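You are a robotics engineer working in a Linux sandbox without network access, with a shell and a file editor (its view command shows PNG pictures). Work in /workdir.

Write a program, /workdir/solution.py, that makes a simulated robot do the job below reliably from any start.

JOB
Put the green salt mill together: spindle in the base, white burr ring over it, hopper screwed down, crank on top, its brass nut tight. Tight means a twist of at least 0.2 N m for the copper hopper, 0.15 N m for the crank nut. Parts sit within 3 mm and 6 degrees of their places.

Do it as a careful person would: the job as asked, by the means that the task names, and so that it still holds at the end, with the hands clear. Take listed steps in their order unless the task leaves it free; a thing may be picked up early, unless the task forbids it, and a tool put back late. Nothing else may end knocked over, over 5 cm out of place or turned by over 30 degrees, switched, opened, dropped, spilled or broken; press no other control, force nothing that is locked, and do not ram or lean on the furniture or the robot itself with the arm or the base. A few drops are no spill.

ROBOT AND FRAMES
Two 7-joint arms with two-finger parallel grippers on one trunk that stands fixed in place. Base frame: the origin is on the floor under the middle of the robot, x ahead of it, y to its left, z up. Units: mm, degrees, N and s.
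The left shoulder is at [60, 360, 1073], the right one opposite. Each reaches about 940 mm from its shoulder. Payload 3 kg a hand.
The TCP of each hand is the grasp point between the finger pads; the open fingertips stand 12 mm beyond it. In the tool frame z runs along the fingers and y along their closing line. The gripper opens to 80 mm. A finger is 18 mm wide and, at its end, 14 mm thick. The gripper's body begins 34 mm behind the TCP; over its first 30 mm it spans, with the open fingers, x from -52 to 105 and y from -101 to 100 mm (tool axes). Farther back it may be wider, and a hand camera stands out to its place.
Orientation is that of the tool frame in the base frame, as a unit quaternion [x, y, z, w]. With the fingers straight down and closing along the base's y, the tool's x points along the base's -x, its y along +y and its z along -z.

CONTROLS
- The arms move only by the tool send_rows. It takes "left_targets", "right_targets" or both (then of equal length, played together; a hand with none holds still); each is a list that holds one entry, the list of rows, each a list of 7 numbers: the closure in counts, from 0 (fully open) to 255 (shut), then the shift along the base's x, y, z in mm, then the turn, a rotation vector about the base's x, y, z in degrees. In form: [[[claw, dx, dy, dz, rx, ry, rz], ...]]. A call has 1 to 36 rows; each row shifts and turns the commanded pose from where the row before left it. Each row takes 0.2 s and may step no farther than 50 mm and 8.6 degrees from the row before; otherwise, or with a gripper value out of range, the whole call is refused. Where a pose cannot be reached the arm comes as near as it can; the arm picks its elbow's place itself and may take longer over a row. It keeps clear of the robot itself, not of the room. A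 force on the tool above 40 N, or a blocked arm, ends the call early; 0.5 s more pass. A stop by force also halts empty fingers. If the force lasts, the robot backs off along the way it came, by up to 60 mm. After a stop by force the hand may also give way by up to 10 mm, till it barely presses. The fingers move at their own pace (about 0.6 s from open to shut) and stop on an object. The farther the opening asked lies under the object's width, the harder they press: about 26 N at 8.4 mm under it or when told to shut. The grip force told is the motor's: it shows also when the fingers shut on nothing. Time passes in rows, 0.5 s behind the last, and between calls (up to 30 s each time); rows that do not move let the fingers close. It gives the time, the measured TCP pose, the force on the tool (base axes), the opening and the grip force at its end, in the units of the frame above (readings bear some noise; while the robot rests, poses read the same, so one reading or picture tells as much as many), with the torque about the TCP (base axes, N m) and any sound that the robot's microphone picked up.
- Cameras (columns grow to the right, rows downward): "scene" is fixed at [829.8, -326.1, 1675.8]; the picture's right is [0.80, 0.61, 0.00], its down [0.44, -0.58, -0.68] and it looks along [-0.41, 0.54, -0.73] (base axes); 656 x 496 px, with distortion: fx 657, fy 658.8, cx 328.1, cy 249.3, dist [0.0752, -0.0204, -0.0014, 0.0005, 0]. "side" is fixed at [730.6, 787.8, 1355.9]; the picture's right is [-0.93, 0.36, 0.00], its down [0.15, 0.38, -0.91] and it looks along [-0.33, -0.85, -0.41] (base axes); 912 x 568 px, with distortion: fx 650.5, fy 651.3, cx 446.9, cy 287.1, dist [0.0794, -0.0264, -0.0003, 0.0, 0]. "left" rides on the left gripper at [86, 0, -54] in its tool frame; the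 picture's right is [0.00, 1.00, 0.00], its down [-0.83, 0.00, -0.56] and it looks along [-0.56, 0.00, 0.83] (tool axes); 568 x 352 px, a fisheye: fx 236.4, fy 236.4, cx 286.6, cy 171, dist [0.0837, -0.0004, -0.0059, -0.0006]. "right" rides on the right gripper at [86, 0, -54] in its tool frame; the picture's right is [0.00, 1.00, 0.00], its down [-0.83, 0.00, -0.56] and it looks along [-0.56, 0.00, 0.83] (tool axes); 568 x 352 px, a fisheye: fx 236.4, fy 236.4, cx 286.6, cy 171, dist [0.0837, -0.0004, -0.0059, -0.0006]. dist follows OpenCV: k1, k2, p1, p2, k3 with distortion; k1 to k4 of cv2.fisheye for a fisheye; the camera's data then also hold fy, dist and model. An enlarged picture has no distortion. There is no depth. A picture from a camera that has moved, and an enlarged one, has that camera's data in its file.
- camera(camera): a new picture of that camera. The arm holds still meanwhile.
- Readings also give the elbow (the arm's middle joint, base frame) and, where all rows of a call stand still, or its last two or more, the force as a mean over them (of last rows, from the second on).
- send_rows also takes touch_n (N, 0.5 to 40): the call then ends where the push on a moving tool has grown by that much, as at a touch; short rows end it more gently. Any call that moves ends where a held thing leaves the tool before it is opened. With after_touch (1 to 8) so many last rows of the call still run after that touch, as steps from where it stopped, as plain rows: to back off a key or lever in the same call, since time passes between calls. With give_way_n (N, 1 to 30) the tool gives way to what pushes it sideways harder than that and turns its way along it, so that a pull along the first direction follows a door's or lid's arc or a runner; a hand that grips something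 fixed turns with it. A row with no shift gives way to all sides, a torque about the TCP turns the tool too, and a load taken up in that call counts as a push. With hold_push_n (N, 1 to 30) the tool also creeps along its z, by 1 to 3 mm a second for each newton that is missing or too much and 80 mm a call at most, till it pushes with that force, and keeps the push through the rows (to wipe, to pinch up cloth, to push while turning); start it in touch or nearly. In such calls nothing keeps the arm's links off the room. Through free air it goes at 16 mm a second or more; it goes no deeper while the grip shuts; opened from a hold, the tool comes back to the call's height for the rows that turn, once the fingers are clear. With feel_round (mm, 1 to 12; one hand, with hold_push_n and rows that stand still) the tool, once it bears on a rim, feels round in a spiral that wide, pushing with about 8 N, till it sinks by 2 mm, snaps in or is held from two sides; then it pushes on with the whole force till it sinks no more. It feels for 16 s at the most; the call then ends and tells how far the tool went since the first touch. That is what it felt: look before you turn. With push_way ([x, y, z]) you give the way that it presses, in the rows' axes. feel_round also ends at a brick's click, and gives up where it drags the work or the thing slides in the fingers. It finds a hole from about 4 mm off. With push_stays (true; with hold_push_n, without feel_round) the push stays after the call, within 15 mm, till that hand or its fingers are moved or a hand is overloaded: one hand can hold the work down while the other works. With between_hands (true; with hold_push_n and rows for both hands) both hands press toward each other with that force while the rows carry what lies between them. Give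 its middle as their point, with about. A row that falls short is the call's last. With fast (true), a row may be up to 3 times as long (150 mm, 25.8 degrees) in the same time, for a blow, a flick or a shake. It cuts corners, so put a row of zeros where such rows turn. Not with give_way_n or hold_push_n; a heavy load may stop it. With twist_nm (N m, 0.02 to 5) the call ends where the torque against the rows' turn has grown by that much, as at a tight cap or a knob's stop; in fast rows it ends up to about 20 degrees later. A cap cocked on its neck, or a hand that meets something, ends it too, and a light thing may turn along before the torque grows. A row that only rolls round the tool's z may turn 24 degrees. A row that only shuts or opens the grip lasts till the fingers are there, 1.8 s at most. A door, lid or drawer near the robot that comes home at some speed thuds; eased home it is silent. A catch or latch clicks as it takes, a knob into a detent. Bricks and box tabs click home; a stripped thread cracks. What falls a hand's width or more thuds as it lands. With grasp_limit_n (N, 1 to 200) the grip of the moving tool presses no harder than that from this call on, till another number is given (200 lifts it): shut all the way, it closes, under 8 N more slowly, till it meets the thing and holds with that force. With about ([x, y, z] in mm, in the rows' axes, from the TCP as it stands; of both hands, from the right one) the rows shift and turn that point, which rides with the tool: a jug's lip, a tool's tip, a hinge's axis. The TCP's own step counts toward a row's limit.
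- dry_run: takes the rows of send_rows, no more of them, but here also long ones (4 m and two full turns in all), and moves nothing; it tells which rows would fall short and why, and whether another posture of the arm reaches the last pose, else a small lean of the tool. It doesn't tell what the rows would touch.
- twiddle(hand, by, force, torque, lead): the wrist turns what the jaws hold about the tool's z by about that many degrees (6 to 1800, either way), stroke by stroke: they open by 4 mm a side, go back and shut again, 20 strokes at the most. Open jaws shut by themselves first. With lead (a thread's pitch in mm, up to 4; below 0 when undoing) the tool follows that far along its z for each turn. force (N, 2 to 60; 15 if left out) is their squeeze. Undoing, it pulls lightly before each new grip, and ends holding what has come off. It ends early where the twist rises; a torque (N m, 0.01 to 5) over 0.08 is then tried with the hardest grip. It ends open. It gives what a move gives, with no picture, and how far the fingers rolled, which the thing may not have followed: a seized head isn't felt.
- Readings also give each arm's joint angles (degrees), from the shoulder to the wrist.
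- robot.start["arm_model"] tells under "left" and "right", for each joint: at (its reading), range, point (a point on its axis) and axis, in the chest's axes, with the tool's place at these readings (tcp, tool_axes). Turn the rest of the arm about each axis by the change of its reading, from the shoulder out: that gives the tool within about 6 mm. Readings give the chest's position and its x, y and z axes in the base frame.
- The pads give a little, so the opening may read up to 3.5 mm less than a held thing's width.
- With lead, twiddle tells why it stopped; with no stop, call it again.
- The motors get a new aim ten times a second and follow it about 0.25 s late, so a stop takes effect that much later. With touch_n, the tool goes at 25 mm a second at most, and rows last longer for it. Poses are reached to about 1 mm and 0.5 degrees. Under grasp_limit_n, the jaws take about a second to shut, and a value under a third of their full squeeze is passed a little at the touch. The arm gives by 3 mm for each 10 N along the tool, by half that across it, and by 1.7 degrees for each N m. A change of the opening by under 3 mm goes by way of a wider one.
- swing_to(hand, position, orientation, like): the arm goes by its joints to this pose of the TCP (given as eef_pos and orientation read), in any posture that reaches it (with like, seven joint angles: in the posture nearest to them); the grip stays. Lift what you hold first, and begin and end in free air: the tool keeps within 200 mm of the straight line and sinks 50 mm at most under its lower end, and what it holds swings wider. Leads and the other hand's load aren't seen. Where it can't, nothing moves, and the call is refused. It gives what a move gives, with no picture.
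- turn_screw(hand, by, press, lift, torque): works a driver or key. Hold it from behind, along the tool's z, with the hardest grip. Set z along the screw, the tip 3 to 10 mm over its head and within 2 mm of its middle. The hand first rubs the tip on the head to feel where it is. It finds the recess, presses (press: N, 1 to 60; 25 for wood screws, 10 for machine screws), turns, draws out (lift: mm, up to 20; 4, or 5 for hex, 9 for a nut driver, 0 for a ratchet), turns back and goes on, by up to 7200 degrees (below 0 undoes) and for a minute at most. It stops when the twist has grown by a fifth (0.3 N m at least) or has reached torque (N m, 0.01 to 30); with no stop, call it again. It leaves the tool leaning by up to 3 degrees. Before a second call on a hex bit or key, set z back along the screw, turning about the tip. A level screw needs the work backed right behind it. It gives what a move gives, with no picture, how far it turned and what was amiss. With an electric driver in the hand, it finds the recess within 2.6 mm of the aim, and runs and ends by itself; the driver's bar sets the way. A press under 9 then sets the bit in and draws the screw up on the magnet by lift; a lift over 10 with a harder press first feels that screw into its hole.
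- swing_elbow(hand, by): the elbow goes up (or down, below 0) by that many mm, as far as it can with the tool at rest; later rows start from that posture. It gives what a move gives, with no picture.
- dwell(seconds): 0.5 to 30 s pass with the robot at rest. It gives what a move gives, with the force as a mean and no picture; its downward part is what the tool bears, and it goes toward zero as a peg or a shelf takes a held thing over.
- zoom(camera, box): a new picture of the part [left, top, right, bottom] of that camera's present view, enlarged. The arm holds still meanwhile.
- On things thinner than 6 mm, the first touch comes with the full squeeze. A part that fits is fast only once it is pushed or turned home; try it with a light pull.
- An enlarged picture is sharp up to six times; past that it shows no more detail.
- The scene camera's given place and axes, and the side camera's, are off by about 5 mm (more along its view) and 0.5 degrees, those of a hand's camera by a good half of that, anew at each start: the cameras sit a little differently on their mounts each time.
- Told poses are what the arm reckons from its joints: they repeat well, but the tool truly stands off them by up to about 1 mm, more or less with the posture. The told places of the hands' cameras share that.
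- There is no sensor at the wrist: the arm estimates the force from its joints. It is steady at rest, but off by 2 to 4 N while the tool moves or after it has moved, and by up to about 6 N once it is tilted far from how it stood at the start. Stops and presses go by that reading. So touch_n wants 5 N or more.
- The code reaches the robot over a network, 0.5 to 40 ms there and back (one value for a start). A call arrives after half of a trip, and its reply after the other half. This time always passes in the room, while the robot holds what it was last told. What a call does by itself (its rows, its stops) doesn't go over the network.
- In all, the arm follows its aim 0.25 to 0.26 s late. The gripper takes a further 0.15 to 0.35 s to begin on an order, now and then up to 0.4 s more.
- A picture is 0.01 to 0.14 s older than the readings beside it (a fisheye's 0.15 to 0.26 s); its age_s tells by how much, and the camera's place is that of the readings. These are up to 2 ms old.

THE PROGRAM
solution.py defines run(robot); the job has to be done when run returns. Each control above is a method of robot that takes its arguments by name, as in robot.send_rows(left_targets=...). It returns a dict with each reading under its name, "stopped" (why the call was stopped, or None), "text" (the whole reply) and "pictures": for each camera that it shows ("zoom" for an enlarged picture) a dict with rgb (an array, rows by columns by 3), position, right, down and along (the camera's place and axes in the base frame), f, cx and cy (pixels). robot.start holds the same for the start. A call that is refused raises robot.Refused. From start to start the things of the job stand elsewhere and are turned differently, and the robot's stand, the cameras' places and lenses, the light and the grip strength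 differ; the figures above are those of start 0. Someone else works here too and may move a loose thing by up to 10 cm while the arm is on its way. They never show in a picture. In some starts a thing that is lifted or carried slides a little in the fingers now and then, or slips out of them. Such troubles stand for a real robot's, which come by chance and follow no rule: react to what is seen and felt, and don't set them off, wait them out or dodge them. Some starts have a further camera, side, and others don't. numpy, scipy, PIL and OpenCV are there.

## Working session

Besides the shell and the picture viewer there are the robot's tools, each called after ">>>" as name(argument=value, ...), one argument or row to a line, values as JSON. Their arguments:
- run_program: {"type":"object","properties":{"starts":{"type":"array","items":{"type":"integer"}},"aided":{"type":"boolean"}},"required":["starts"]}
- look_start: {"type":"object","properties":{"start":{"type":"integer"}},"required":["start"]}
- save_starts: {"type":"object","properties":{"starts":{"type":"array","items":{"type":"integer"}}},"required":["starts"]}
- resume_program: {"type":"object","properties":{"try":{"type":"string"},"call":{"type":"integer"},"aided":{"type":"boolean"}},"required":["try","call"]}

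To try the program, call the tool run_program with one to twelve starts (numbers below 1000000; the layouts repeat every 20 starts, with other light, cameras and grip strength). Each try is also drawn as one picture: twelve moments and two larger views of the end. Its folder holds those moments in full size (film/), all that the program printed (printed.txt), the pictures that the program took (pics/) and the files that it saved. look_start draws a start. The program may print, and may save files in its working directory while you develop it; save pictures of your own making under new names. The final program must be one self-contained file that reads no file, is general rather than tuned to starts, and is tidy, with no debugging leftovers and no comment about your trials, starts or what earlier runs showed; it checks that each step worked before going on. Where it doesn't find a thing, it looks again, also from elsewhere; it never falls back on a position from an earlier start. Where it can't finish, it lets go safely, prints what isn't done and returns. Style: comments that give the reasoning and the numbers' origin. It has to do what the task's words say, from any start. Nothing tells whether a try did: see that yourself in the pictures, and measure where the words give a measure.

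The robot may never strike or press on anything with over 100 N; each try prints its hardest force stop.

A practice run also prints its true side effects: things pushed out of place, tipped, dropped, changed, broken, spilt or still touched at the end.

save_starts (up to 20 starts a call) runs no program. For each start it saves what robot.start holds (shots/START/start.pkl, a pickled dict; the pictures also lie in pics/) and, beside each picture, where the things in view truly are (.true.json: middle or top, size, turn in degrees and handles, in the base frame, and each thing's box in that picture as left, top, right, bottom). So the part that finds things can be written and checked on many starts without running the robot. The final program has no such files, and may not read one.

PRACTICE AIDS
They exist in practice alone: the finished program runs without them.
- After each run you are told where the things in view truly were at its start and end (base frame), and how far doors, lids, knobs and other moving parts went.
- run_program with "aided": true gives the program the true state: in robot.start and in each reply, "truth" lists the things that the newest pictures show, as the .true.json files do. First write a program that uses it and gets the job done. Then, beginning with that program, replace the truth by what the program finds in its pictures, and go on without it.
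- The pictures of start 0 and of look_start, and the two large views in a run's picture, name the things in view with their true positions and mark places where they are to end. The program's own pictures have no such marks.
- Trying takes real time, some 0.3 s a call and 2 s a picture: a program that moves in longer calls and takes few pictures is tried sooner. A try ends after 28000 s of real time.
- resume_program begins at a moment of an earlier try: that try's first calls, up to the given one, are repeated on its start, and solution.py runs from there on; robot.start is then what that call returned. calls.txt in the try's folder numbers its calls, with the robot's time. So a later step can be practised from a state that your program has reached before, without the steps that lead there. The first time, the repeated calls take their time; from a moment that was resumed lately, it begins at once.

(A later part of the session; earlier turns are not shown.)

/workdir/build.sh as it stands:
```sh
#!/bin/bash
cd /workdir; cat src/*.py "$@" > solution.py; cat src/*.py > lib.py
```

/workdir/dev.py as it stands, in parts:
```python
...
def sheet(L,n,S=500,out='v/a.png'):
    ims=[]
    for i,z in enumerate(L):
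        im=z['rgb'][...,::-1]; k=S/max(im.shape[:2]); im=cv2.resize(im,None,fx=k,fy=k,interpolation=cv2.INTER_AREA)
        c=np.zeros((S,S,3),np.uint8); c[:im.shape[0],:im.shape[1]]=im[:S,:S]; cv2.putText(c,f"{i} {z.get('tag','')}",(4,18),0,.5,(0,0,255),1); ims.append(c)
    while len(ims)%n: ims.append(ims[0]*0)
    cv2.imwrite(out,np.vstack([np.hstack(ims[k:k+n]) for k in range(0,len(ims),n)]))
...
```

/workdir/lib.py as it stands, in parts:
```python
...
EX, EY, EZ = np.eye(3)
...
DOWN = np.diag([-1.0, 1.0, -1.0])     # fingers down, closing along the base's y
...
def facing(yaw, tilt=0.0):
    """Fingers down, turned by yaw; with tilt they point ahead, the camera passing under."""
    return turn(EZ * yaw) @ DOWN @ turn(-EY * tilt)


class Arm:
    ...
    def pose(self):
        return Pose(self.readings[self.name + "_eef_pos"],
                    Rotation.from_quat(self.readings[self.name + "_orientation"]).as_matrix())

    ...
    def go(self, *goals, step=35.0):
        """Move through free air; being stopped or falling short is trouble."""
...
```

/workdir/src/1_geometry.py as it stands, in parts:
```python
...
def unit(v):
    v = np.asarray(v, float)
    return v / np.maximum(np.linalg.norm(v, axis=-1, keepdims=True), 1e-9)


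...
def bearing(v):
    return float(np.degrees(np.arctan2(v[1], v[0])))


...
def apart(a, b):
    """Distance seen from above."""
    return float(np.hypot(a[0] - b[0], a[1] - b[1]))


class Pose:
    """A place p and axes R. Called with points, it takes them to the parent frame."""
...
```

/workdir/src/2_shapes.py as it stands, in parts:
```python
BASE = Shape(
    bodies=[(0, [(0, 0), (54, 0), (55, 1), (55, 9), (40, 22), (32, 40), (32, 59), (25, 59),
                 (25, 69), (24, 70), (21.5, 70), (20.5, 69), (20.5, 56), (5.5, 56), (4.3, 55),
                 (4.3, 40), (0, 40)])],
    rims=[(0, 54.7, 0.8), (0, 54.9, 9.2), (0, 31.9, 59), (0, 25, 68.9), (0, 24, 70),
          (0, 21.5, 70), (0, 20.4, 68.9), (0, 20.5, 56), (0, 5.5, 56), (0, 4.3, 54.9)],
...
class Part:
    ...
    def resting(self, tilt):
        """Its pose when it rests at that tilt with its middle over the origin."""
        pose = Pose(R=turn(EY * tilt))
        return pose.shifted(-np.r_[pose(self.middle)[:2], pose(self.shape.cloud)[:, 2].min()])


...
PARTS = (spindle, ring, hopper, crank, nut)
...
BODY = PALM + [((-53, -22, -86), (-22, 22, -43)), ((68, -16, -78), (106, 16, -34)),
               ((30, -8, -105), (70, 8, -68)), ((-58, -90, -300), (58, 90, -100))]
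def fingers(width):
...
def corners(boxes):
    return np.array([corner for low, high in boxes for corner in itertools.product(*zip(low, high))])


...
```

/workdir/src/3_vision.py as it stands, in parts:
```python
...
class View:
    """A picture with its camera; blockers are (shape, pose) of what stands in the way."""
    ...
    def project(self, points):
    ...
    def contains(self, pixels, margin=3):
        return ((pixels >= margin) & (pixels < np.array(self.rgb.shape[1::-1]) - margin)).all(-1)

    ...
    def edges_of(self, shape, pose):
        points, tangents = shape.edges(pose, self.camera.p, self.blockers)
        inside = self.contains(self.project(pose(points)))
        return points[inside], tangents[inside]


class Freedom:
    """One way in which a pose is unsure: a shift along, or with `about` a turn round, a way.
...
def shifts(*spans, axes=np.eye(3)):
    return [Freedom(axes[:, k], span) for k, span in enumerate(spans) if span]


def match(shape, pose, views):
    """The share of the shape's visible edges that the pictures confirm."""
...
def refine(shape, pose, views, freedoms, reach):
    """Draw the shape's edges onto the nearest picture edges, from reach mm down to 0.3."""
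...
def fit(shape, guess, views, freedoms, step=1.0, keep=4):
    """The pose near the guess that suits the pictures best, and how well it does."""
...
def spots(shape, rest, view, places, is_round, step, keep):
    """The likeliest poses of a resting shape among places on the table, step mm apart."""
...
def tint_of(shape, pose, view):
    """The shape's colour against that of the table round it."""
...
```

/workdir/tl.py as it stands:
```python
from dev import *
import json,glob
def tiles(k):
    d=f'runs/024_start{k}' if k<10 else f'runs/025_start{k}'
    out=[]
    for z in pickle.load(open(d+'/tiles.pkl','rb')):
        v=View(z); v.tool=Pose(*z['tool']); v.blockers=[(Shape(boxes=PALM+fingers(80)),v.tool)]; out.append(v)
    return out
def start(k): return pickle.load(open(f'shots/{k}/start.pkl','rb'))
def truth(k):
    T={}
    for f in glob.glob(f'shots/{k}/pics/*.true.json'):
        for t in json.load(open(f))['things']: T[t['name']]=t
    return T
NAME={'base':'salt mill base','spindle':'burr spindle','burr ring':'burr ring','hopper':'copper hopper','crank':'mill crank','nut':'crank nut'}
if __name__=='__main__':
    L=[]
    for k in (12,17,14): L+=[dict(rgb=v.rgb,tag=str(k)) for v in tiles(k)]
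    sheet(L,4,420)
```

View /workdir/v/a.png

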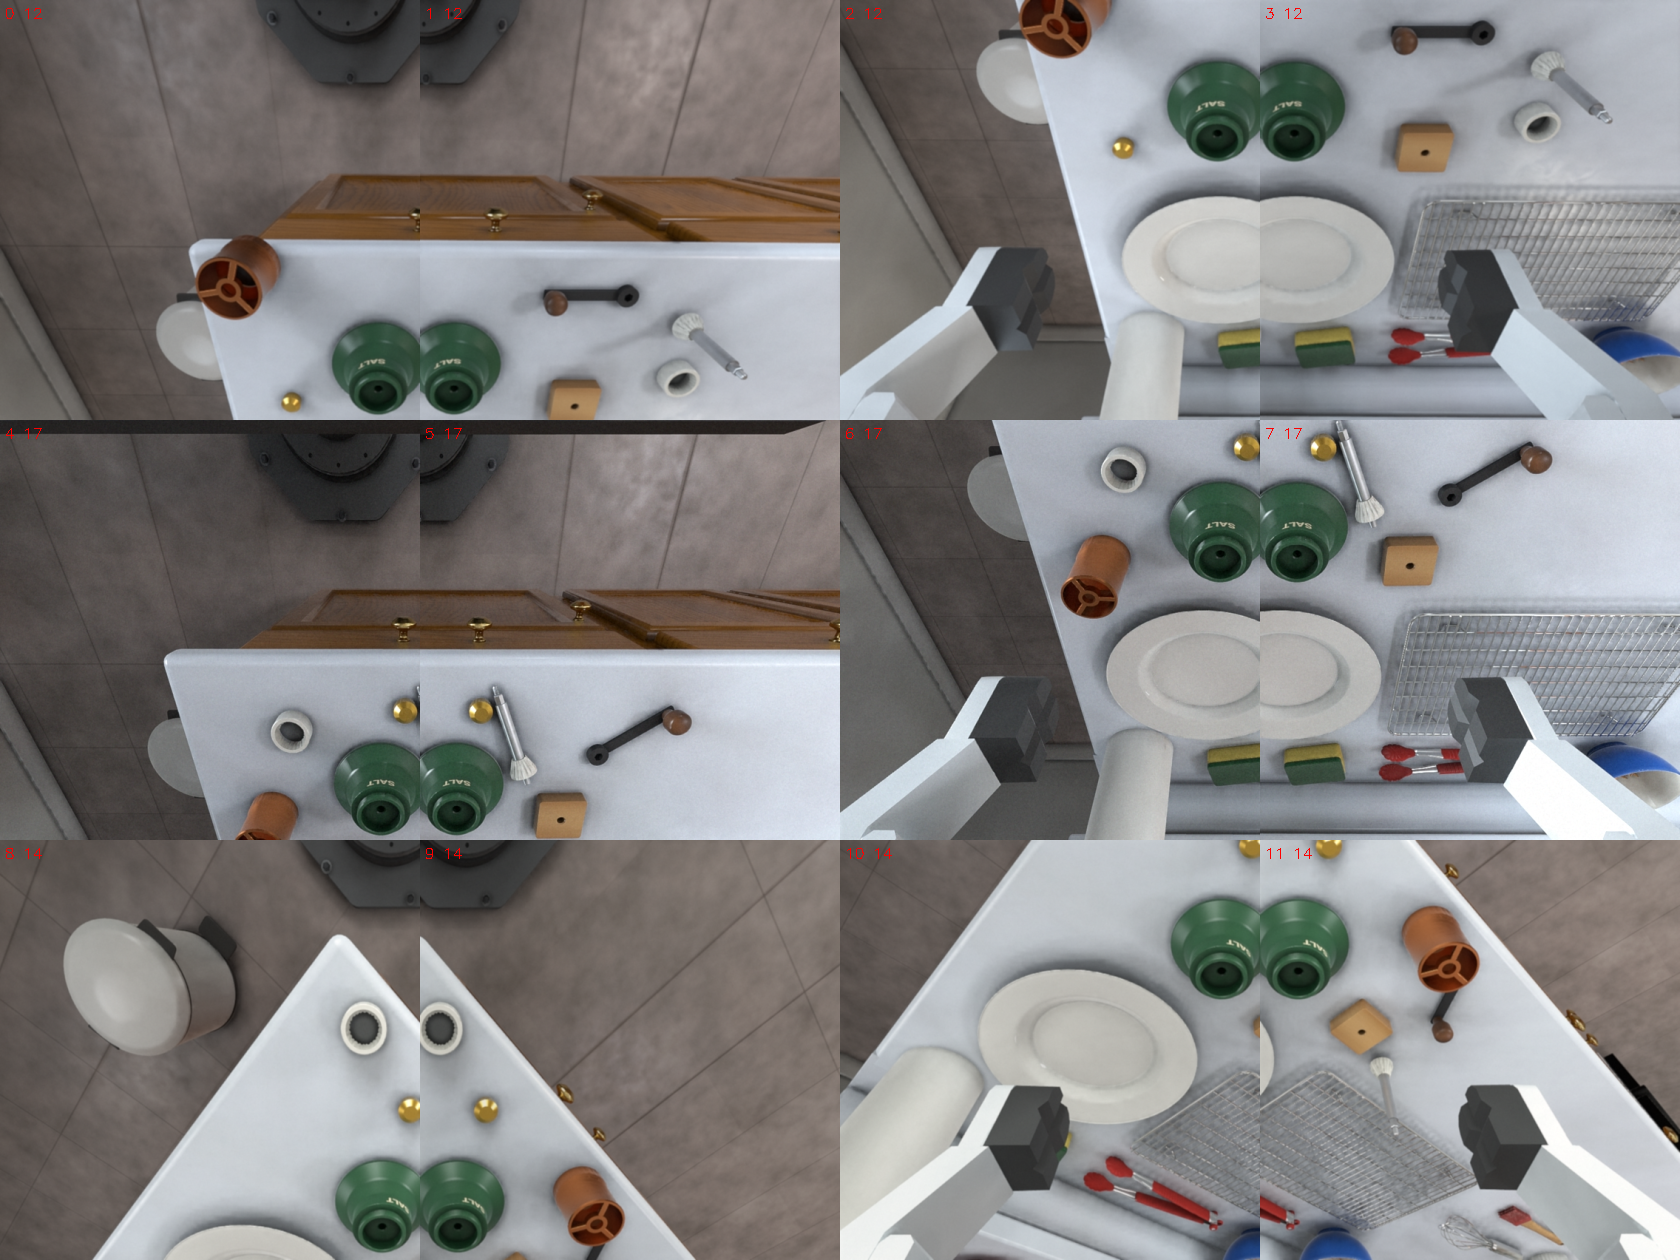

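```bash
cd /workdir && cat > t3.py <<'EOF'
from tl import *
import time,sys
def grid(view,z,step):
    g=np.array(np.meshgrid(np.arange(230,900,step),np.arange(-450,600,step),[z])).reshape(3,-1).T.astype(float)
    return g[view.contains(view.project(g),10)&((g-view.camera.p)@view.camera.axis>50)]
for k in eval(sys.argv[1]):
    T=truth(k); vs=tiles(k)
    for part in PARTS:
        t=T[NAME[part.name]]; t0=time.time(); res=[]
        tilt=part.lying if t['tilt']>45 else 0
        rest=part.resting(tilt); rnd=part.round and not tilt
        step={'nut':3,'hopper':5,'crank':5}.get(part.name,4) if not tilt else 5
        for v in vs:
            for p in spots(part.shape,rest,v,grid(v,918,step),rnd,step,4):
                c=p(part.middle)
                fr=shifts(step,step,3)+([] if rnd else [Freedom(EZ,8,c)])
                p=refine(part.shape,p,[v],fr,step*.8); s=match(part.shape,p,[v])
                n=len(v.edges_of(part.shape,p)[0])
                res.append((s,apart(p(part.middle),t['centre']),n,tint_of(part.shape,p,v),p))
        res.sort(key=lambda r:-r[0])
        good=[r for r in res if r[1]<8]; bad=[r for r in res if r[1]>=8]
        f=lambda r:f"{r[0]:.2f} d{r[1]:.0f} n{r[2]} {np.round(r[3],2)}"
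        print(k,part.name[:7].ljust(7),'T:',f(good[0]) if good else '-----','| F:',f(bad[0]) if bad else '',f'{time.time()-t0:.1f}s')
EOF
python3 t3.py "range(0,20)"
```

```text
0 spindle T: 0.58 d2 n227 [-0.01 -0.02] | F: 0.41 d213 n222 [ 0.15 -0.12] 1.1s
0 burr ri T: 0.86 d2 n295 [ 0.02 -0.06] | F: 0.60 d155 n295 [-0.38 -0.28] 0.8s
0 hopper  T: 0.85 d1 n490 [ 0.45 -0.4 ] | F: 0.58 d162 n490 [-0.36 -0.27] 0.8s
0 crank   T: 0.91 d2 n153 [ 0.13 -0.06] | F: 0.50 d305 n252 [ 0.3  -0.26] 14.8s
0 nut     T: 0.72 d4 n121 [ 0.18 -0.49] | F: 0.94 d535 n17 [-0.13  0.09] 1.2s
1 spindle T: 0.61 d2 n224 [ 0.01 -0.02] | F: 0.45 d194 n190 [ 0.33 -0.37] 1.0s
1 burr ri T: 0.90 d2 n293 [ 0.02 -0.05] | F: 0.65 d189 n295 [-0.36 -0.29] 0.8s
1 hopper  T: 0.88 d1 n490 [ 0.45 -0.39] | F: 0.54 d139 n489 [-0.37 -0.28] 0.8s
1 crank   T: 0.88 d1 n289 [ 0.02 -0.02] | F: 0.49 d162 n316 [ 0.32 -0.36] 14.3s
1 nut     T: 0.78 d2 n121 [ 0.17 -0.44] | F: 0.68 d311 n121 [ 0.26 -0.17] 1.1s
2 spindle T: 0.51 d3 n230 [ 0.01 -0.03] | F: 0.50 d275 n166 [ 0.2 -0.2] 13.7s
2 burr ri T: 0.82 d2 n295 [ 0.02 -0.05] | F: 0.46 d141 n295 [-0.37 -0.31] 0.9s
2 hopper  T: 0.85 d2 n490 [ 0.43 -0.38] | F: 0.48 d185 n490 [-0.36 -0.29] 0.8s
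2 crank   T: 0.84 d2 n289 [ 0.06 -0.04] | F: 0.51 d180 n251 [ 0.3 -0.3] 15.9s
2 nut     T: 0.75 d4 n121 [ 0.17 -0.54] | F: 0.90 d552 n18 [-0.09  0.04] 1.2s
3 spindle T: 0.57 d4 n222 [-0.   -0.01] | F: 0.40 d231 n199 [ 0.2  -0.18] 0.9s
3 burr ri T: 0.92 d1 n293 [ 0.03 -0.07] | F: 0.58 d12 n281 [ 0.01 -0.03] 0.7s
3 hopper  T: 0.86 d1 n230 [ 0.44 -0.37] | F: 0.54 d144 n489 [-0.38 -0.3 ] 0.7s
3 crank   T: 0.87 d1 n288 [ 0.05 -0.03] | F: 0.47 d242 n214 [ 0.31 -0.3 ] 12.3s
3 nut     T: 0.73 d2 n121 [ 0.18 -0.5 ] | F: 0.64 d71 n121 [ 0.   -0.01] 1.0s
4 spindle T: 0.68 d0 n191 [ 0.   -0.02] | F: 0.40 d198 n188 [ 0.28 -0.29] 0.9s
4 burr ri T: 0.83 d1 n292 [ 0.01 -0.04] | F: 0.50 d12 n292 [-0.   -0.01] 0.9s
4 hopper  T: 0.82 d1 n490 [ 0.44 -0.39] | F: 0.46 d162 n490 [-0.37 -0.27] 0.8s
4 crank   T: 0.82 d1 n289 [ 0.02 -0.02] | F: 0.50 d167 n304 [ 0.28 -0.28] 12.8s
4 nut     T: 0.77 d0 n121 [ 0.17 -0.43] | F: 0.78 d358 n21 [-0.13  0.1 ] 1.0s
5 spindle T: 0.58 d2 n226 [ 0.01 -0.04] | F: 0.41 d231 n214 [ 0.3  -0.33] 1.0s
5 burr ri T: 0.80 d4 n291 [ 0.02 -0.05] | F: 0.57 d149 n295 [-0.29 -0.26] 0.9s
5 hopper  T: 0.87 d1 n490 [ 0.43 -0.38] | F: 0.50 d122 n490 [-0.34 -0.28] 0.8s
5 crank   T: 0.84 d2 n286 [ 0.06 -0.03] | F: 0.50 d257 n161 [ 0.21 -0.14] 15.0s
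5 nut     T: 0.76 d2 n121 [ 0.19 -0.57] | F: 0.81 d308 n119 [ 0.03 -0.06] 1.2s
6 spindle T: 0.55 d0 n222 [ 0.01 -0.02] | F: 0.40 d286 n226 [ 0.2  -0.19] 1.0s
6 burr ri T: 0.72 d3 n295 [ 0.03 -0.05] | F: 0.52 d258 n295 [-0.41 -0.32] 0.9s
6 hopper  T: 0.87 d2 n488 [ 0.45 -0.4 ] | F: 0.52 d170 n490 [-0.41 -0.31] 0.9s
6 crank   T: 0.79 d1 n275 [ 0.01 -0.  ] | F: 0.39 d218 n318 [ 0.21 -0.22] 16.1s
6 nut     T: 0.73 d2 n121 [ 0.18 -0.5 ] | F: 0.67 d352 n121 [ 0.25 -0.17] 1.2s
7 spindle T: 0.49 d1 n230 [ 0.01 -0.02] | F: 0.41 d187 n216 [ 0.31 -0.32] 0.9s
7 burr ri T: 0.94 d2 n199 [ 0.03 -0.06] | F: 0.56 d172 n295 [-0.37 -0.3 ] 0.8s
7 hopper  T: 0.87 d2 n488 [ 0.44 -0.39] | F: 0.51 d122 n489 [-0.37 -0.29] 0.7s
7 crank   T: 0.89 d3 n211 [ 0.01 -0.01] | F: 0.51 d141 n316 [ 0.31 -0.31] 13.5s
7 nut     T: 0.71 d2 n121 [ 0.18 -0.43] | F: 0.70 d103 n96 [ 0.02 -0.05] 1.0s
8 spindle T: ----- | F: 0.41 d362 n126 [ 0.02 -0.05] 0.9s
8 burr ri T: 0.75 d4 n295 [ 0.03 -0.06] | F: 0.48 d234 n295 [-0.42 -0.31] 0.8s
8 hopper  T: 0.87 d2 n489 [ 0.41 -0.38] | F: 0.47 d225 n490 [-0.39 -0.3 ] 0.7s
8 crank   T: 0.77 d3 n295 [ 0.05 -0.03] | F: 0.43 d196 n318 [ 0.25 -0.36] 13.0s
8 nut     T: 0.68 d4 n121 [ 0.19 -0.44] | F: 0.66 d230 n121 [ 0.25 -0.15] 1.0s
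9 spindle T: 0.66 d0 n228 [-0.   -0.02] | F: 0.43 d113 n214 [ 0.27 -0.25] 0.8s
9 burr ri T: 0.94 d2 n293 [ 0.03 -0.07] | F: 0.54 d13 n279 [ 0.01 -0.03] 0.7s
9 hopper  T: 0.89 d2 n490 [ 0.43 -0.4 ] | F: 0.51 d127 n490 [-0.35 -0.29] 0.7s
9 crank   T: 0.84 d2 n292 [ 0.03 -0.02] | F: 0.53 d165 n306 [ 0.28 -0.25] 12.7s
9 nut     T: 0.73 d1 n121 [ 0.19 -0.46] | F: 0.70 d348 n121 [ 0.02 -0.06] 1.1s
10 spindle T: 0.60 d1 n228 [ 0.01 -0.03] | F: 0.48 d438 n199 [ 0.31 -0.31] 0.9s
10 burr ri T: 0.88 d1 n295 [ 0.02 -0.06] | F: 0.61 d108 n295 [-0.39 -0.3 ] 0.8s
10 hopper  T: 0.85 d3 n490 [ 0.46 -0.4 ] | F: 0.53 d180 n490 [-0.38 -0.29] 0.7s
10 crank   T: 0.90 d2 n268 [ 0.02 -0.01] | F: 0.52 d257 n316 [ 0.35 -0.41] 13.0s
10 nut     T: 0.76 d2 n121 [ 0.18 -0.44] | F: 0.67 d88 n119 [0. 0.] 1.0s
11 spindle T: 0.56 d1 n220 [ 0.01 -0.02] | F: 0.44 d332 n199 [ 0.31 -0.34] 0.8s
11 burr ri T: 0.91 d1 n293 [ 0.02 -0.06] | F: 0.60 d209 n295 [-0.36 -0.3 ] 0.8s
11 hopper  T: 0.90 d1 n490 [ 0.42 -0.38] | F: 0.53 d131 n490 [-0.38 -0.3 ] 0.7s
11 crank   T: 0.86 d2 n289 [ 0.04 -0.03] | F: 0.53 d163 n298 [ 0.31 -0.36] 13.0s
11 nut     T: 0.72 d1 n119 [ 0.15 -0.33] | F: 0.69 d194 n121 [ 0.01 -0.01] 1.1s
12 spindle T: 0.60 d2 n224 [-0.   -0.01] | F: 0.48 d125 n182 [ 0.32 -0.36] 1.0s
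12 burr ri T: 0.79 d1 n295 [ 0.   -0.04] | F: 0.59 d273 n295 [-0.37 -0.3 ] 0.9s
12 hopper  T: 0.85 d1 n496 [ 0.45 -0.36] | F: 0.53 d166 n490 [-0.36 -0.28] 0.7s
12 crank   T: 0.86 d0 n292 [ 0.03 -0.02] | F: 0.50 d195 n218 [ 0.33 -0.37] 14.0s
12 nut     T: 0.71 d3 n121 [ 0.18 -0.41] | F: 0.85 d290 n21 [-0.12  0.09] 1.3s
13 spindle T: 0.66 d2 n222 [ 0.03 -0.03] | F: 0.44 d514 n193 [ 0.33 -0.39] 1.0s
13 burr ri T: 0.88 d1 n294 [ 0.02 -0.06] | F: 0.57 d116 n295 [-0.34 -0.28] 0.8s
13 hopper  T: 0.85 d1 n490 [ 0.44 -0.4 ] | F: 0.49 d131 n490 [-0.36 -0.28] 0.8s
13 crank   T: 0.89 d1 n295 [ 0.03 -0.02] | F: 0.48 d515 n190 [ 0.08 -0.58] 15.6s
13 nut     T: 0.80 d1 n119 [ 0.15 -0.43] | F: 0.66 d170 n121 [ 0.23 -0.13] 1.1s
14 spindle T: ----- | F: 0.49 d319 n203 [ 0.09 -0.06] 0.9s
14 burr ri T: 0.93 d1 n295 [ 0.03 -0.06] | F: 0.63 d214 n295 [-0.36 -0.3 ] 0.8s
14 hopper  T: 0.86 d2 n489 [ 0.45 -0.39] | F: 0.54 d144 n490 [-0.39 -0.3 ] 0.7s
14 crank   T: ----- | F: 0.59 d388 n276 [ 0.06 -0.05] 13.0s
14 nut     T: 0.70 d2 n119 [ 0.13 -0.33] | F: 0.73 d89 n118 [ 0.01 -0.05] 1.1s
15 spindle T: ----- | F: 0.43 d290 n214 [ 0.19 -0.23] 1.0s
15 burr ri T: 0.86 d2 n295 [ 0.02 -0.06] | F: 0.60 d87 n295 [-0.37 -0.3 ] 0.9s
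15 hopper  T: 0.85 d1 n490 [ 0.45 -0.43] | F: 0.52 d153 n489 [-0.38 -0.3 ] 0.8s
15 crank   T: 0.85 d1 n273 [ 0.04 -0.02] | F: 0.52 d212 n154 [ 0.18 -0.2 ] 13.9s
15 nut     T: 0.69 d1 n121 [ 0.18 -0.41] | F: 0.64 d312 n121 [ 0.25 -0.17] 1.1s
16 spindle T: 0.69 d1 n198 [ 0.01 -0.04] | F: 0.42 d254 n222 [ 0.26 -0.23] 0.9s
16 burr ri T: 0.73 d1 n295 [ 0.03 -0.07] | F: 0.42 d125 n295 [-0.41 -0.32] 0.9s
16 hopper  T: 0.83 d1 n493 [ 0.42 -0.35] | F: 0.44 d122 n490 [-0.37 -0.3 ] 0.8s
16 crank   T: 0.88 d2 n285 [ 0.03 -0.03] | F: 0.47 d343 n227 [ 0.   -0.01] 14.7s
16 nut     T: 0.72 d2 n121 [ 0.19 -0.51] | F: 0.82 d548 n23 [-0.09  0.03] 1.1s
17 spindle T: 0.73 d3 n202 [ 0.01 -0.03] | F: 0.45 d134 n222 [ 0.01 -0.01] 12.5s
17 burr ri T: 0.82 d1 n293 [ 0.01 -0.06] | F: 0.53 d134 n295 [-0.38 -0.3 ] 0.8s
17 hopper  T: 0.84 d2 n489 [ 0.45 -0.41] | F: 0.51 d142 n490 [-0.37 -0.29] 0.7s
17 crank   T: 0.81 d1 n286 [ 0.05 -0.03] | F: 0.54 d134 n319 [ 0.01 -0.03] 13.9s
17 nut     T: 0.74 d2 n119 [ 0.16 -0.41] | F: 0.89 d506 n20 [-0.06  0.05] 1.1s
18 spindle T: 0.61 d2 n222 [ 0.01 -0.04] | F: 0.42 d292 n39 [ 0.01 -0.02] 1.0s
18 burr ri T: 0.87 d2 n295 [ 0.02 -0.06] | F: 0.55 d137 n295 [-0.36 -0.3 ] 0.9s
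18 hopper  T: 0.87 d3 n488 [ 0.46 -0.44] | F: 0.54 d211 n490 [-0.37 -0.3 ] 0.8s
18 crank   T: 0.77 d3 n261 [ 0.04 -0.02] | F: 0.43 d232 n315 [ 0.21 -0.23] 15.4s
18 nut     T: 0.76 d3 n121 [ 0.18 -0.48] | F: 0.60 d405 n121 [ 0.22 -0.14] 1.1s
19 spindle T: 0.53 d1 n226 [ 0.02 -0.02] | F: 0.43 d191 n214 [ 0.33 -0.4 ] 0.9s
19 burr ri T: 0.82 d1 n291 [ 0.03 -0.05] | F: 0.63 d156 n294 [-0.37 -0.31] 0.9s
19 hopper  T: 0.90 d1 n490 [ 0.43 -0.39] | F: 0.53 d145 n490 [-0.38 -0.3 ] 0.8s
19 crank   T: 0.90 d2 n263 [ 0.03 -0.02] | F: 0.51 d190 n219 [ 0.33 -0.38] 14.7s
19 nut     T: 0.80 d1 n120 [ 0.15 -0.42] | F: 0.76 d131 n119 [ 0.01 -0.05] 1.1s
```

```bash
cd /workdir && cat > t4.py <<'EOF'
from tl import *
import time,sys
def grid(view,z,step):
    g=np.array(np.meshgrid(np.arange(230,900,step),np.arange(-450,600,step),[z])).reshape(3,-1).T.astype(float)
    return g[view.contains(view.project(g),10)&((g-view.camera.p)@view.camera.axis>50)]
for k in eval(sys.argv[1]):
    T=truth(k); st=start(k); t=T['salt mill base']; line=''
    for cam,pic in st['pictures'].items():
        v=View(pic); res=[]; t0=time.time()
        for z in range(760,1041,40):
            g=grid(v,z,8)
            if not len(g): continue
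            for p in spots(BASE,Pose(),v,g,True,8,2):
                if np.abs(tint_of(BASE,p,v)-(-.37,-.29)).max()>.15: continue
                ray=unit(p.p-v.camera.p)
                p,s=fit(BASE,p,[v],[Freedom(ray,30)]+shifts(5,5),step=3,keep=2)
                res.append((s,p))
        res.sort(key=lambda r:-r[0])
        line+=f" | {cam} "+(f"{res[0][0]:.2f} d{apart(res[0][1].p,t['centre']):.0f} z{res[0][1].p[2]-918:.0f}" if res else '---')+f' {time.time()-t0:.0f}s'
    print(k,line)
EOF
python3 t4.py "range(0,20)"; grep -h twiddle runs/011_start0/printed.txt runs/016_start0/printed.txt | cut -c1-700 | head -14
```

```text
0  | scene 0.74 d4 z-13 2s | right 0.71 d9 z-5 2s | left 0.78 d3 z-5 3s | side 0.77 d16 z-11 3s
1  | scene 0.73 d8 z-5 2s | right 0.73 d9 z-3 2s | left 0.75 d4 z-6 2s | side 0.38 d87 z-34 2s
2  | scene 0.82 d16 z-7 2s | right 0.70 d1 z-7 1s | left 0.78 d3 z-8 2s | side 0.74 d18 z-8 3s
3  | scene 0.79 d3 z-2 2s | right 0.70 d6 z-7 2s | left 0.75 d6 z-6 2s | side 0.75 d12 z-8 2s
4  | scene 0.71 d4 z-15 2s | right 0.65 d11 z-12 2s | left 0.73 d7 z-9 2s | side 0.77 d5 z1 2s
5  | scene 0.77 d8 z-2 2s | right 0.72 d5 z-14 2s | left 0.72 d12 z-1 2s | side 0.46 d183 z-57 2s
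6  | scene 0.70 d2 z-6 2s | right --- 1s | left --- 1s | side 0.61 d66 z-26 2s
7  | scene 0.76 d6 z-6 2s | right 0.74 d1 z-5 2s | left 0.79 d3 z-7 2s | side 0.69 d10 z-4 2s
8  | scene 0.72 d5 z-9 2s | right 0.78 d8 z-1 2s | left 0.69 d4 z-8 2s | side 0.66 d25 z13 2s
9  | scene 0.75 d3 z-24 2s | right 0.69 d10 z-7 2s | left 0.81 d2 z-7 2s | side 0.62 d57 z-29 2s
10  | scene 0.82 d6 z-10 2s | right 0.73 d1 z-8 2s | left 0.76 d7 z-9 2s | side 0.74 d10 z-7 2s
11  | scene 0.71 d20 z-8 2s | right 0.72 d5 z-3 2s | left 0.78 d4 z-3 2s | side 0.70 d13 z-3 2s
12  | scene 0.75 d10 z-16 2s | right 0.73 d6 z-10 2s | left 0.73 d11 z-14 2s | side 0.74 d2 z-6 2s
13  | scene 0.76 d8 z-15 2s | right 0.76 d5 z-8 2s | left 0.80 d2 z-3 3s | side 0.71 d10 z-1 2s
14  | scene 0.84 d5 z-6 2s | right 0.72 d2 z-7 2s | left 0.71 d4 z-4 2s | side 0.74 d11 z-5 2s
15  | scene 0.83 d11 z-6 2s | right 0.71 d8 z-6 1s | left 0.82 d6 z-10 2s | side 0.74 d2 z2 2s
16  | scene 0.75 d12 z1 2s | right 0.67 d4 z-7 2s | left 0.73 d1 z-3 3s | side 0.68 d20 z-7 2s
17  | scene 0.69 d7 z-7 2s | right 0.71 d1 z-3 2s | left 0.72 d8 z-6 2s | side 0.59 d17 z-6 2s
18  | scene 0.76 d2 z11 2s | right 0.75 d1 z-8 2s | left 0.79 d4 z-2 3s | side 0.73 d15 z-6 3s
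19  | scene 0.79 d5 z-12 2s | right 0.73 d2 z1 3s | left 0.79 d8 z-6 2s | side 0.75 d9 z-3 2s
  [167.5] left twiddle {'hand': 'left', 'by': 360, 'force': 15, 'torque': 0.3, 'lead': 2.5} -> [526.9, 154.4, 1047.3] yaw -180.0 w=70.0 gf=0.1 F=[-0.3, -0.9, 0.4] T=[0.04, 0.07, 0.09] | fingers rolled: 360.0 / strokes: 3
  truth twiddle [('base', [527.0, 154.0, 953.0], -92.0, 0), ('spindle', [527.0, 154.0, 1018.0], -29.0, 0), ('hopper', [527.0, 154.0, 1019.0], 11.0, 0)]
  [196.8] left twiddle {'hand': 'left', 'by': 360, 'force': 15, 'torque': 0.3, 'lead': 2.5} -> [526.8, 154.4, 1045.1] yaw -180.5 w=70.0 gf=0.0 F=[-1.8, -0.8, 0.0] T=[0.1, -0.03, 0.13] | fingers rolled: 360.0 / strokes: 3
  truth twiddle [('base', [527.0, 154.0, 953.0], -92.0, 0), ('spindle', [527.0, 154.0, 1018.0], -29.0, 0), ('hopper', [527.0, 154.0, 1017.0], 11.0, 0)]
  [225.5] left twiddle {'hand': 'left', 'by': 360, 'force': 15, 'torque': 0.3, 'lead': 2.5} -> [527.0, 154.3, 1043.0] yaw -180.2 w=70.0 gf=0.2 F=[-1.1, -0.8, 0.4] T=[0.07, 0.16, 0.16] | fingers rolled: 360.0 / strokes: 3
  truth twiddle [('base', [527.0, 154.0, 953.0], -92.0, 0), ('spindle', [527.0, 154.0, 1018.0], -29.0, 0), ('hopper', [527.0, 154.0, 1015.0], 11.0, 0)]
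  [250.5] left twiddle {'hand': 'left', 'by': 360, 'force': 15, 'torque': 0.3, 'lead': 2.5} -> [527.4, 155.3, 1043.4] yaw -25.7 w=69.8 gf=0.1 F=[-1.5, -0.3, 0.1] T=[0.07, 0.13, 0.28] | fingers rolled: 66.0 / strokes: 3 / stopped: the twist at the wrist rose to the torque asked for
  truth twiddle [('base', [527.0, 155.0, 953.0], -100.0, 0), ('spindle', [527.0, 155.0, 1018.0], -39.0, 0), ('hopper', [527.0, 155.0, 1015.0], -66.0, 0)]
  [363.4] left twiddle {'hand': 'left', 'by': 360, 'force': 15, 'torque': 0.25, 'lead': 1.0} -> [526.4, 155.0, 1087.0] yaw -180.3 w=36.2 gf=0.1 F=[-0.6, -1.3, 0.2] T=[0.23, 0.16, 0.2] | fingers rolled: 360.0 / strokes: 3
  truth twiddle [('base', [527.0, 155.0, 953.0], -100.0, 0), ('spindle', [527.0, 155.0, 1019.0], -43.0, 1), ('crank', [517.0, 114.0, 1073.0], -103.0, 6), ('hopper', [527.0, 155.0, 1015.0], -66.0, 0), ('nut', [527.0, 154.0, 1082.0], -10.0, 1)]
  [391.4] left twiddle {'hand': 'left', 'by': 360, 'force': 15, 'torque': 0.25, 'lead': 1.0} -> [526.3, 155.0, 1086.2] yaw -180.3 w=36.2 gf=0.0 F=[-1.7, -0.6, -0.1] T=[0.04, 0.07, 0.09] | fingers rolled: 360.0 / strokes: 3
  truth twiddle [('base', [527.0, 155.0, 953.0], -100.0, 0), ('spindle', [527.0, 155.0, 1019.0], -44.0, 1), ('crank', [517.0, 114.0, 1073.0], -103.0, 6), ('hopper', [527.0, 155.0, 1015.0], -66.0, 0), ('nut', [527.0, 154.0, 1081.0], -7.0, 1)]
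  [420.4] left twiddle {'hand': 'left', 'by': 360, 'force': 15, 'torque': 0.25, 'lead': 1.0} -> [527.2, 154.8, 1085.8] yaw -180.6 w=36.5 gf=0.0 F=[-0.6, -1.1, 0.3] T=[-0.07, -0.02, 0.16] | fingers rolled: 360.0 / strokes: 3
  truth twiddle [('base', [527.0, 155.0, 953.0], -100.0, 0), ('spindle', [527.0, 155.0, 1019.0], -43.0, 1), ('crank', [518.0, 114.0, 1073.0], -103.0, 6), ('hopper', [527.0, 155.0, 1015.0], -66.0, 0), ('nut', [527.0, 154.0, 1080.0], -5.0, 1)]
```

```bash
cd /workdir && cut -c1-420 runs/010_start0/printed.txt | head -50; echo; cut -c1-420 runs/014_start0/printed.txt | head -40; grep -h "stopped" runs/016_start0/printed.txt | cut -c1-400; python3 -c "
import pickle; s=pickle.load(open('shots/0/start.pkl','rb')); print(s['arm_model']['left']); print(s['arm_model']['right']['range'], s['arm_model']['right']['at'])"
```

```text
  fit#1 BASE [526.41, 154.52, 917.73] ax[0.0, 0.0] yaw0.0 s=0.85 moved [-0.6, 0.5, -0.3]
  fit#2 SPINDLE [493.6, 262.78, 917.96] ax[0.0, 0.0] yaw0.0 s=0.69 moved [-0.4, 0.8, -0.0]
  [33.8] left send_rows {'grasp_limit_n': 200} -> [494.1, 262.5, 1008.4] yaw -0.0 w=11.8 gf=25.4 F=[-1.0, 0.1, 1.3] T=[0.04, 0.12, 0.28] | 
  fit#3 SPINDLE [492.68, 263.05, 1008.79] ax[-0.9, 0.1] yaw0.0 s=0.73 moved [-0.6, 0.1, 0.8]
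in hand [0.59, 0.16, 89.11] ax[0.9, 0.0] yaw180.0
  truth spindle over [('base', [527.0, 154.0, 953.0], -92.0, 0), ('spindle', [528.0, 154.0, 1035.0], -29.0, 1)]
  [55.0] left send_rows {'touch_n': 6} -> [528.7, 154.1, 1050.6] yaw 0.0 w=11.5 gf=26.0 F=[0.0, -1.9, 1.5] T=[0.29, 0.29, 0.16] | stopped in row 20 (left hand): the force on the tool changed by as much as was asked; the commanded pose now lies on the row's line, as far along as the tool got
stopped in row 20 (left hand): the force on the tool changed by as much as was asked; the commanded pose now lies on the row's line, as far along as the tool got
goal [ 528.42939189  154.28901    1049.81955319] [ 528.7  154.1 1050.6] [-0.1 -1.6  1.7]
  truth spindle in [('base', [527.0, 154.0, 953.0], -92.0, 0), ('spindle', [527.0, 154.0, 1018.0], -29.0, 0)]
  fit#6 SPINDLE [526.48, 154.53, 961.43] ax[-0.5, -0.0] yaw0.0 s=0.71 moved [0.1, 0.0, 0.7]
  fit#7 RING [513.56, 5.37, 918.09] ax[0.0, 0.0] yaw0.0 s=0.91 moved [-0.4, 0.4, 0.1]
  [80.6] left send_rows {'grasp_limit_n': 200} -> [514.3, 4.9, 945.8] yaw 0.1 w=38.8 gf=25.8 F=[-2.8, 0.5, 9.2] T=[0.04, -0.46, 0.11] | 
  fit#8 RING [512.01, 6.31, 1089.85] ax[1.3, -0.1] yaw0.0 s=0.83 moved [-1.1, 0.3, -4.0]
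in hand [1.22, 0.21, 27.85] ax[-1.6, 0.1] yaw179.9
  [101.6] left send_rows {'touch_n': 6} -> [526.6, 154.1, 1048.8] yaw -0.1 w=38.5 gf=24.6 F=[-1.5, -0.9, 0.7] T=[0.1, -0.05, 0.11] | 
None
  truth ring low [('base', [527.0, 154.0, 953.0], -92.0, 0), ('spindle', [527.0, 154.0, 1018.0], -29.0, 0), ('ring', [527.0, 154.0, 1032.0], 72.0, 0)]
  truth ring in [('base', [527.0, 154.0, 953.0], -92.0, 0), ('spindle', [527.0, 154.0, 1018.0], -29.0, 0), ('ring', [527.0, 154.0, 985.0], 72.0, 0)]
  fit#11 RING [526.16, 154.59, 974.2] ax[0.0, 0.0] yaw0.0 s=0.94 moved [-0.3, 0.1, 0.5]
  fit#12 HOPPER [588.74, 10.65, 917.94] ax[0.0, 0.0] yaw0.0 s=0.87 moved [-0.3, -0.3, -0.1]
  [127.1] left send_rows {'grasp_limit_n': 200} -> [588.9, 10.6, 983.0] yaw 0.1 w=55.0 gf=26.1 F=[-0.6, -0.8, 1.2] T=[-0.14, -0.04, 0.22] | 
  fit#13 HOPPER [588.92, 10.47, 1103.26] ax[0.0, 0.1] yaw0.0 s=0.90 moved [-0.2, 0.3, -0.9]
in hand [0.31, 0.09, 65.04] ax[-0.2, 0.1] yaw-179.9
  truth hopper over [('base', [527.0, 154.0, 953.0], -92.0, 0), ('spindle', [527.0, 154.0, 1018.0], -29.0, 0), ('ring', [527.0, 154.0, 985.0], 72.0, 0), ('hopper', [527.0, 154.0, 1059.0], 10.0, 0)]
  [145.7] left send_rows {'touch_n': 6} -> [526.4, 154.3, 1049.1] yaw 0.1 w=55.0 gf=25.1 F=[-1.1, -0.4, -1.8] T=[0.12, 0.12, 0.14] | stopped in row 26 (left hand): the force on the tool changed by as much as was asked; the commanded pose now lies on the row's line, as far along as the tool got
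stopped in row 26 (left hand): the force on the tool changed by as much as was asked; the commanded pose now lies on the row's line, as far along as the tool got
goal [ 526.53443354  154.2771339  1041.77329203] [ 526.4  154.3 1049.1] [-1.5 -0.4 -1.8]
  truth hopper on [('base', [527.0, 154.0, 953.0], -92.0, 0), ('spindle', [527.0, 154.0, 1018.0], -29.0, 0), ('ring', [527.0, 154.0, 985.0], 72.0, 0), ('hopper', [527.0, 154.0, 1021.0], 11.0, 0)]

start keys ['stopped', 'text', 'time_s', 'chest position', 'chest axes', 'fingers rolled', 'strokes', 'truth', 'pictures', 'arm_model']
  fit#1 HOPPER [526.49, 156.05, 977.56] ax[0.0, 0.0] yaw0.0 s=0.82 moved [-0.5, 1.1, -0.0]
  fit#2 SPINDLE_END [526.61, 155.99, 960.44] ax[0.0, 0.0] yaw21.0 s=0.82 moved [0.1, -0.1, -0.6]
  truth hex [('base', [527.0, 155.0, 953.0], -100.0, 0), ('spindle', [527.0, 155.0, 1018.0], -39.0, 0), ('hopper', [527.0, 155.0, 1015.0], -66.0, 0)]
  fit#4 CRANK [434.48, 217.85, 918.14] ax[0.0, 0.0] yaw-88.6 s=0.89 moved [-0.8, 1.8, 0.1]
  [276.2] left send_rows {'touch_n': 6} -> [435.1, 217.8, 931.4] yaw -88.5 w=43.8 gf=0.0 F=[-0.9, -0.9, 2.1] T=[0.22, 0.1, 0.28] | 
  [277.7] left send_rows {'grasp_limit_n': 200} -> [435.0, 217.8, 931.4] yaw -88.5 w=22.0 gf=25.7 F=[-0.9, -0.8, 1.8] T=[0.21, 0.13, 0.24] | 
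  fit#5 CRANK [434.33, 218.76, 1103.78] ax[0.2, -6.2] yaw-88.4 s=0.92 moved [-0.3, 0.6, 0.4]
in hand [0.62, -0.16, 13.51] ax[-6.4, -0.4] yaw179.7
want -98.95629483253
  truth crank over [('base', [527.0, 155.0, 953.0], -100.0, 0), ('spindle', [527.0, 155.0, 1018.0], -39.0, 0), ('crank', [520.0, 115.0, 1102.0], -99.0, 1), ('hopper', [527.0, 155.0, 1015.0], -66.0, 0)]
  [295.8] left send_rows {'touch_n': 6} -> [527.0, 156.7, 1071.2] yaw -99.2 w=22.0 gf=25.9 F=[-2.0, -0.9, 2.1] T=[0.15, -0.07, 0.18] | stopped in row 28 (left hand): the force on the tool changed by as much as was asked; the commanded pose now lies on the row's line, as far along as the tool got
stopped in row 28 (left hand): the force on the tool changed by as much as was asked; the commanded pose now lies on the row's line, as far along as the tool got
goal [ 526.99964825  156.83443295 1072.09755738] [ 527.   156.7 1071.2] [-2.  -0.7  1.5]
  truth crank on [('base', [527.0, 155.0, 953.0], -100.0, 0), ('spindle', [527.0, 155.0, 1018.0], -39.0, 0), ('crank', [520.0, 115.0, 1077.0], -99.0, 1), ('hopper', [527.0, 155.0, 1015.0], -66.0, 0)]
  fit#8 CRANK [526.45, 154.76, 1057.87] ax[0.0, 0.0] yaw-99.0 s=0.56 moved [-0.2, -1.2, -0.7]
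  truth crank left [('base', [527.0, 155.0, 953.0], -100.0, 0), ('spindle', [527.0, 155.0, 1019.0], -39.0, 0), ('crank', [520.0, 113.0, 1073.0], -99.0, 6), ('hopper', [527.0, 155.0, 1015.0], -66.0, 0)]
  fit#10 NUT [602.05, 340.51, 917.64] ax[0.0, 0.0] yaw0.0 s=0.90 moved [-1.0, 0.5, -0.4]
  [316.8] left send_rows {'touch_n': 6} -> [602.0, 340.8, 931.3] yaw -0.1 w=44.0 gf=0.1 F=[-1.5, -0.4, 2.1] T=[-0.04, 0.06, 0.25] | 
  [318.3] left send_rows {'grasp_limit_n': 200} -> [602.0, 340.8, 931.2] yaw -0.1 w=23.0 gf=26.2 F=[-1.6, -0.7, 1.7] T=[0.05, 0.0, 0.23] | 
  fit#11 NUT [600.86, 340.67, 1124.48] ax[0.5, -0.0] yaw0.0 s=0.71 moved [-0.4, -0.2, 0.9]
in hand [0.47, -0.26, 13.02] ax[-0.3, 0.1] yaw179.8
  truth nut over [('base', [527.0, 155.0, 953.0], -100.0, 0), ('spindle', [527.0, 155.0, 1019.0], -39.0, 0), ('crank', [520.0, 113.0, 1073.0], -99.0, 6), ('hopper', [527.0, 155.0, 1015.0], -66.0, 0), ('nut', [528.0, 156.0, 1090.0], -14.0, 0)]
  [331.4] left send_rows {'touch_n': 6} -> [526.5, 155.5, 1087.3] yaw -0.1 w=22.8 gf=26.7 F=[-2.0, -1.1, 1.5] T=[0.07, 0.16, 0.08] | stopped in row 11 (left hand): the force on the tool changed by as much as was asked; the commanded pose now lies on the row's line, as far along as the tool got
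stopped in row 11 (left hand): the force on the tool changed by as much as was asked; the commanded pose now lies on the row's line, as far along as the tool got
goal [ 527.02529844  156.2196139  1081.82191522] [ 526.5  155.5 1087.3] [-1.8 -1.4  1.6]
  truth nut on [('base', [527.0, 155.0, 953.0], -100.0, 0), ('spindle', [527.0, 156.0, 1019.0], -41.0, 0), ('crank', [519.0, 114.0, 1073.0], -101.0, 6), ('hopper', [527.0, 155.0, 1015.0], -66.0, 0), ('nut', [527.0, 155.0, 1083.0], -14.0, 0)]
start keys ['stopped', 'text', 'time_s', 'chest position', 'chest axes', 'truth', 'pictures', 'arm_model']
  [532.4] left twiddle {'hand': 'left', 'by': 360, 'force': 15, 'torque': 0.25, 'lead': 1.0} -> [527.2, 155.5, 1082.4] yaw -68.8 w=36.8 gf=0.0 F=[-1.7, -0.4, -0.1] T=[0.01, -0.11, 0.01] | fingers rolled: 59.0 / strokes: 3 / stopped: the twist at the wrist rose to the torque asked for
{'at': [6.97, -21.86, 8.07, 112.93, 3.01, 88.72, 14.39], 'range': [[-164.0, 164.0], [-99.0, 99.0], [-164.0, 164.0], [6.0, 174.0], [-164.0, 164.0], [-33.0, 179.0], [-209.0, 119.0]], 'point': [[60.0, 360.0, 0.0], [60.0, 360.0, 0.0], [-56.8, 374.3, 293.3], [17.1, 353.6, 323.7], [389.6, 253.5, 397.6], [389.6, 253.5, 397.6], [474.9, 231.6, 290.6]], 'axis': [[0.0, 0.0, -1.0], [0.1213, 0.9926, 0.0], [0.3695, -0.0452, -0.9281], [0.2494, 0.967, 0.0523], [-0.9684, 0.2486, 0.022], [0.2487, 0.9686, -0.0003], [-0.0002, 0.0003, 1.0]], 'slides': [False, False, False, False, False, False, False], 'tcp': [474.9, 231.5, 190.6], 'tool_axes': [[-1.0, 0.0001, -0.0002], [0.0001, 1.0, -0.0003], [0.0002, -0.0003, -1.0]]}
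[[-164.0, 164.0], [-99.0, 99.0], [-164.0, 164.0], [6.0, 174.0], [-164.0, 164.0], [-33.0, 179.0], [-209.0, 119.0]] [14.11, -7.75, 5.12, 108.11, 0.7, 79.58, 19.06]
```

```bash
cd /workdir && cat > e14.py <<'EOF'
def run(robot):
    rd=dict(robot.start); L=Arm(robot,'left',rd); Rr=Arm(robot,'right',rd)
    Rr.go(Pose([330,-500,1230],DOWN))
    v=View(robot.start['pictures']['side']); P=np.array([600,400,1240.]); b=bearing(P-v.camera.p); out=[]
    for yaw in (b,b+90,b+180,b-90):
        L.go(Pose(P,facing(yaw))); L.rest(); u=v.project(P+EZ*100); H,W=v.rgb.shape[:2]
        z=robot.camera(camera='side')['pictures']['side']; out.append((z,L.pose.p,L.pose.R))
    pickle.dump(out,open('hand.pkl','wb'))
EOF
./build.sh devtail.py e14.py
```

```text
(no output)
```

>>> run_program(
  starts=[0],
)

```text
start 0: the program ran to its end; ended at 27 s after 13 calls; force stops 0; side effects: none; picture: runs/026_start0/film.png
truly, at the start (base frame, mm): salt mill base middle [527.0, 154.0, 953.0], turned -92.0 degrees; burr spindle middle [494.0, 262.0, 976.0], turned -29.0 degrees; burr ring middle [514.0, 5.0, 929.0], turned 69.0 degrees; mill crank middle [436.0, 176.0, 937.0], turned -89.0 degrees; copper hopper middle [589.0, 11.0, 955.0], turned 10.0 degrees; crank nut middle [603.0, 340.0, 926.0], turned -10.0 degrees; spindle block middle [597.0, 275.0, 928.0], turned -90.0 degrees
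truly, at the end (base frame, mm): salt mill base middle [527.0, 154.0, 953.0], turned -92.0 degrees; burr spindle middle [494.0, 262.0, 976.0], turned -29.0 degrees; burr ring middle [514.0, 5.0, 929.0], turned 69.0 degrees; mill crank middle [436.0, 176.0, 937.0], turned -89.0 degrees; copper hopper middle [589.0, 11.0, 955.0], turned 10.0 degrees; crank nut middle [603.0, 340.0, 926.0], turned -10.0 degrees; spindle block middle [597.0, 275.0, 928.0], turned -90.0 degrees; cooling rack middle [805.0, 490.0, 927.0], turned -90.0 degrees
```

```bash
cd /workdir && cat > t5.py <<'EOF'
from dev import *
L=[]
for z,p,R in pickle.load(open('runs/026_start0/hand.pkl','rb')):
    v=View(z); T=Pose(p,R); S=2.5; u0=v.project(p+EZ*110)-150
    im=cv2.warpAffine(v.rgb,np.array([[S,0,-u0[0]*S],[0,S,-u0[1]*S]]),(750,750),flags=cv2.INTER_CUBIC)
    for b in BODY+fingers(80):
        C=(v.project(T(corners([b])))-u0)*S
        for i in range(8):
            for j in (1,2,4):
                if not i&j: cv2.line(im,tuple(C[i].astype(int).tolist()),tuple(C[i|j].astype(int).tolist()),(255,0,0),1,cv2.LINE_AA)
    L.append(dict(rgb=im))
sheet(L,2,750)
EOF
python3 t5.py
```

```text
(no output)
```

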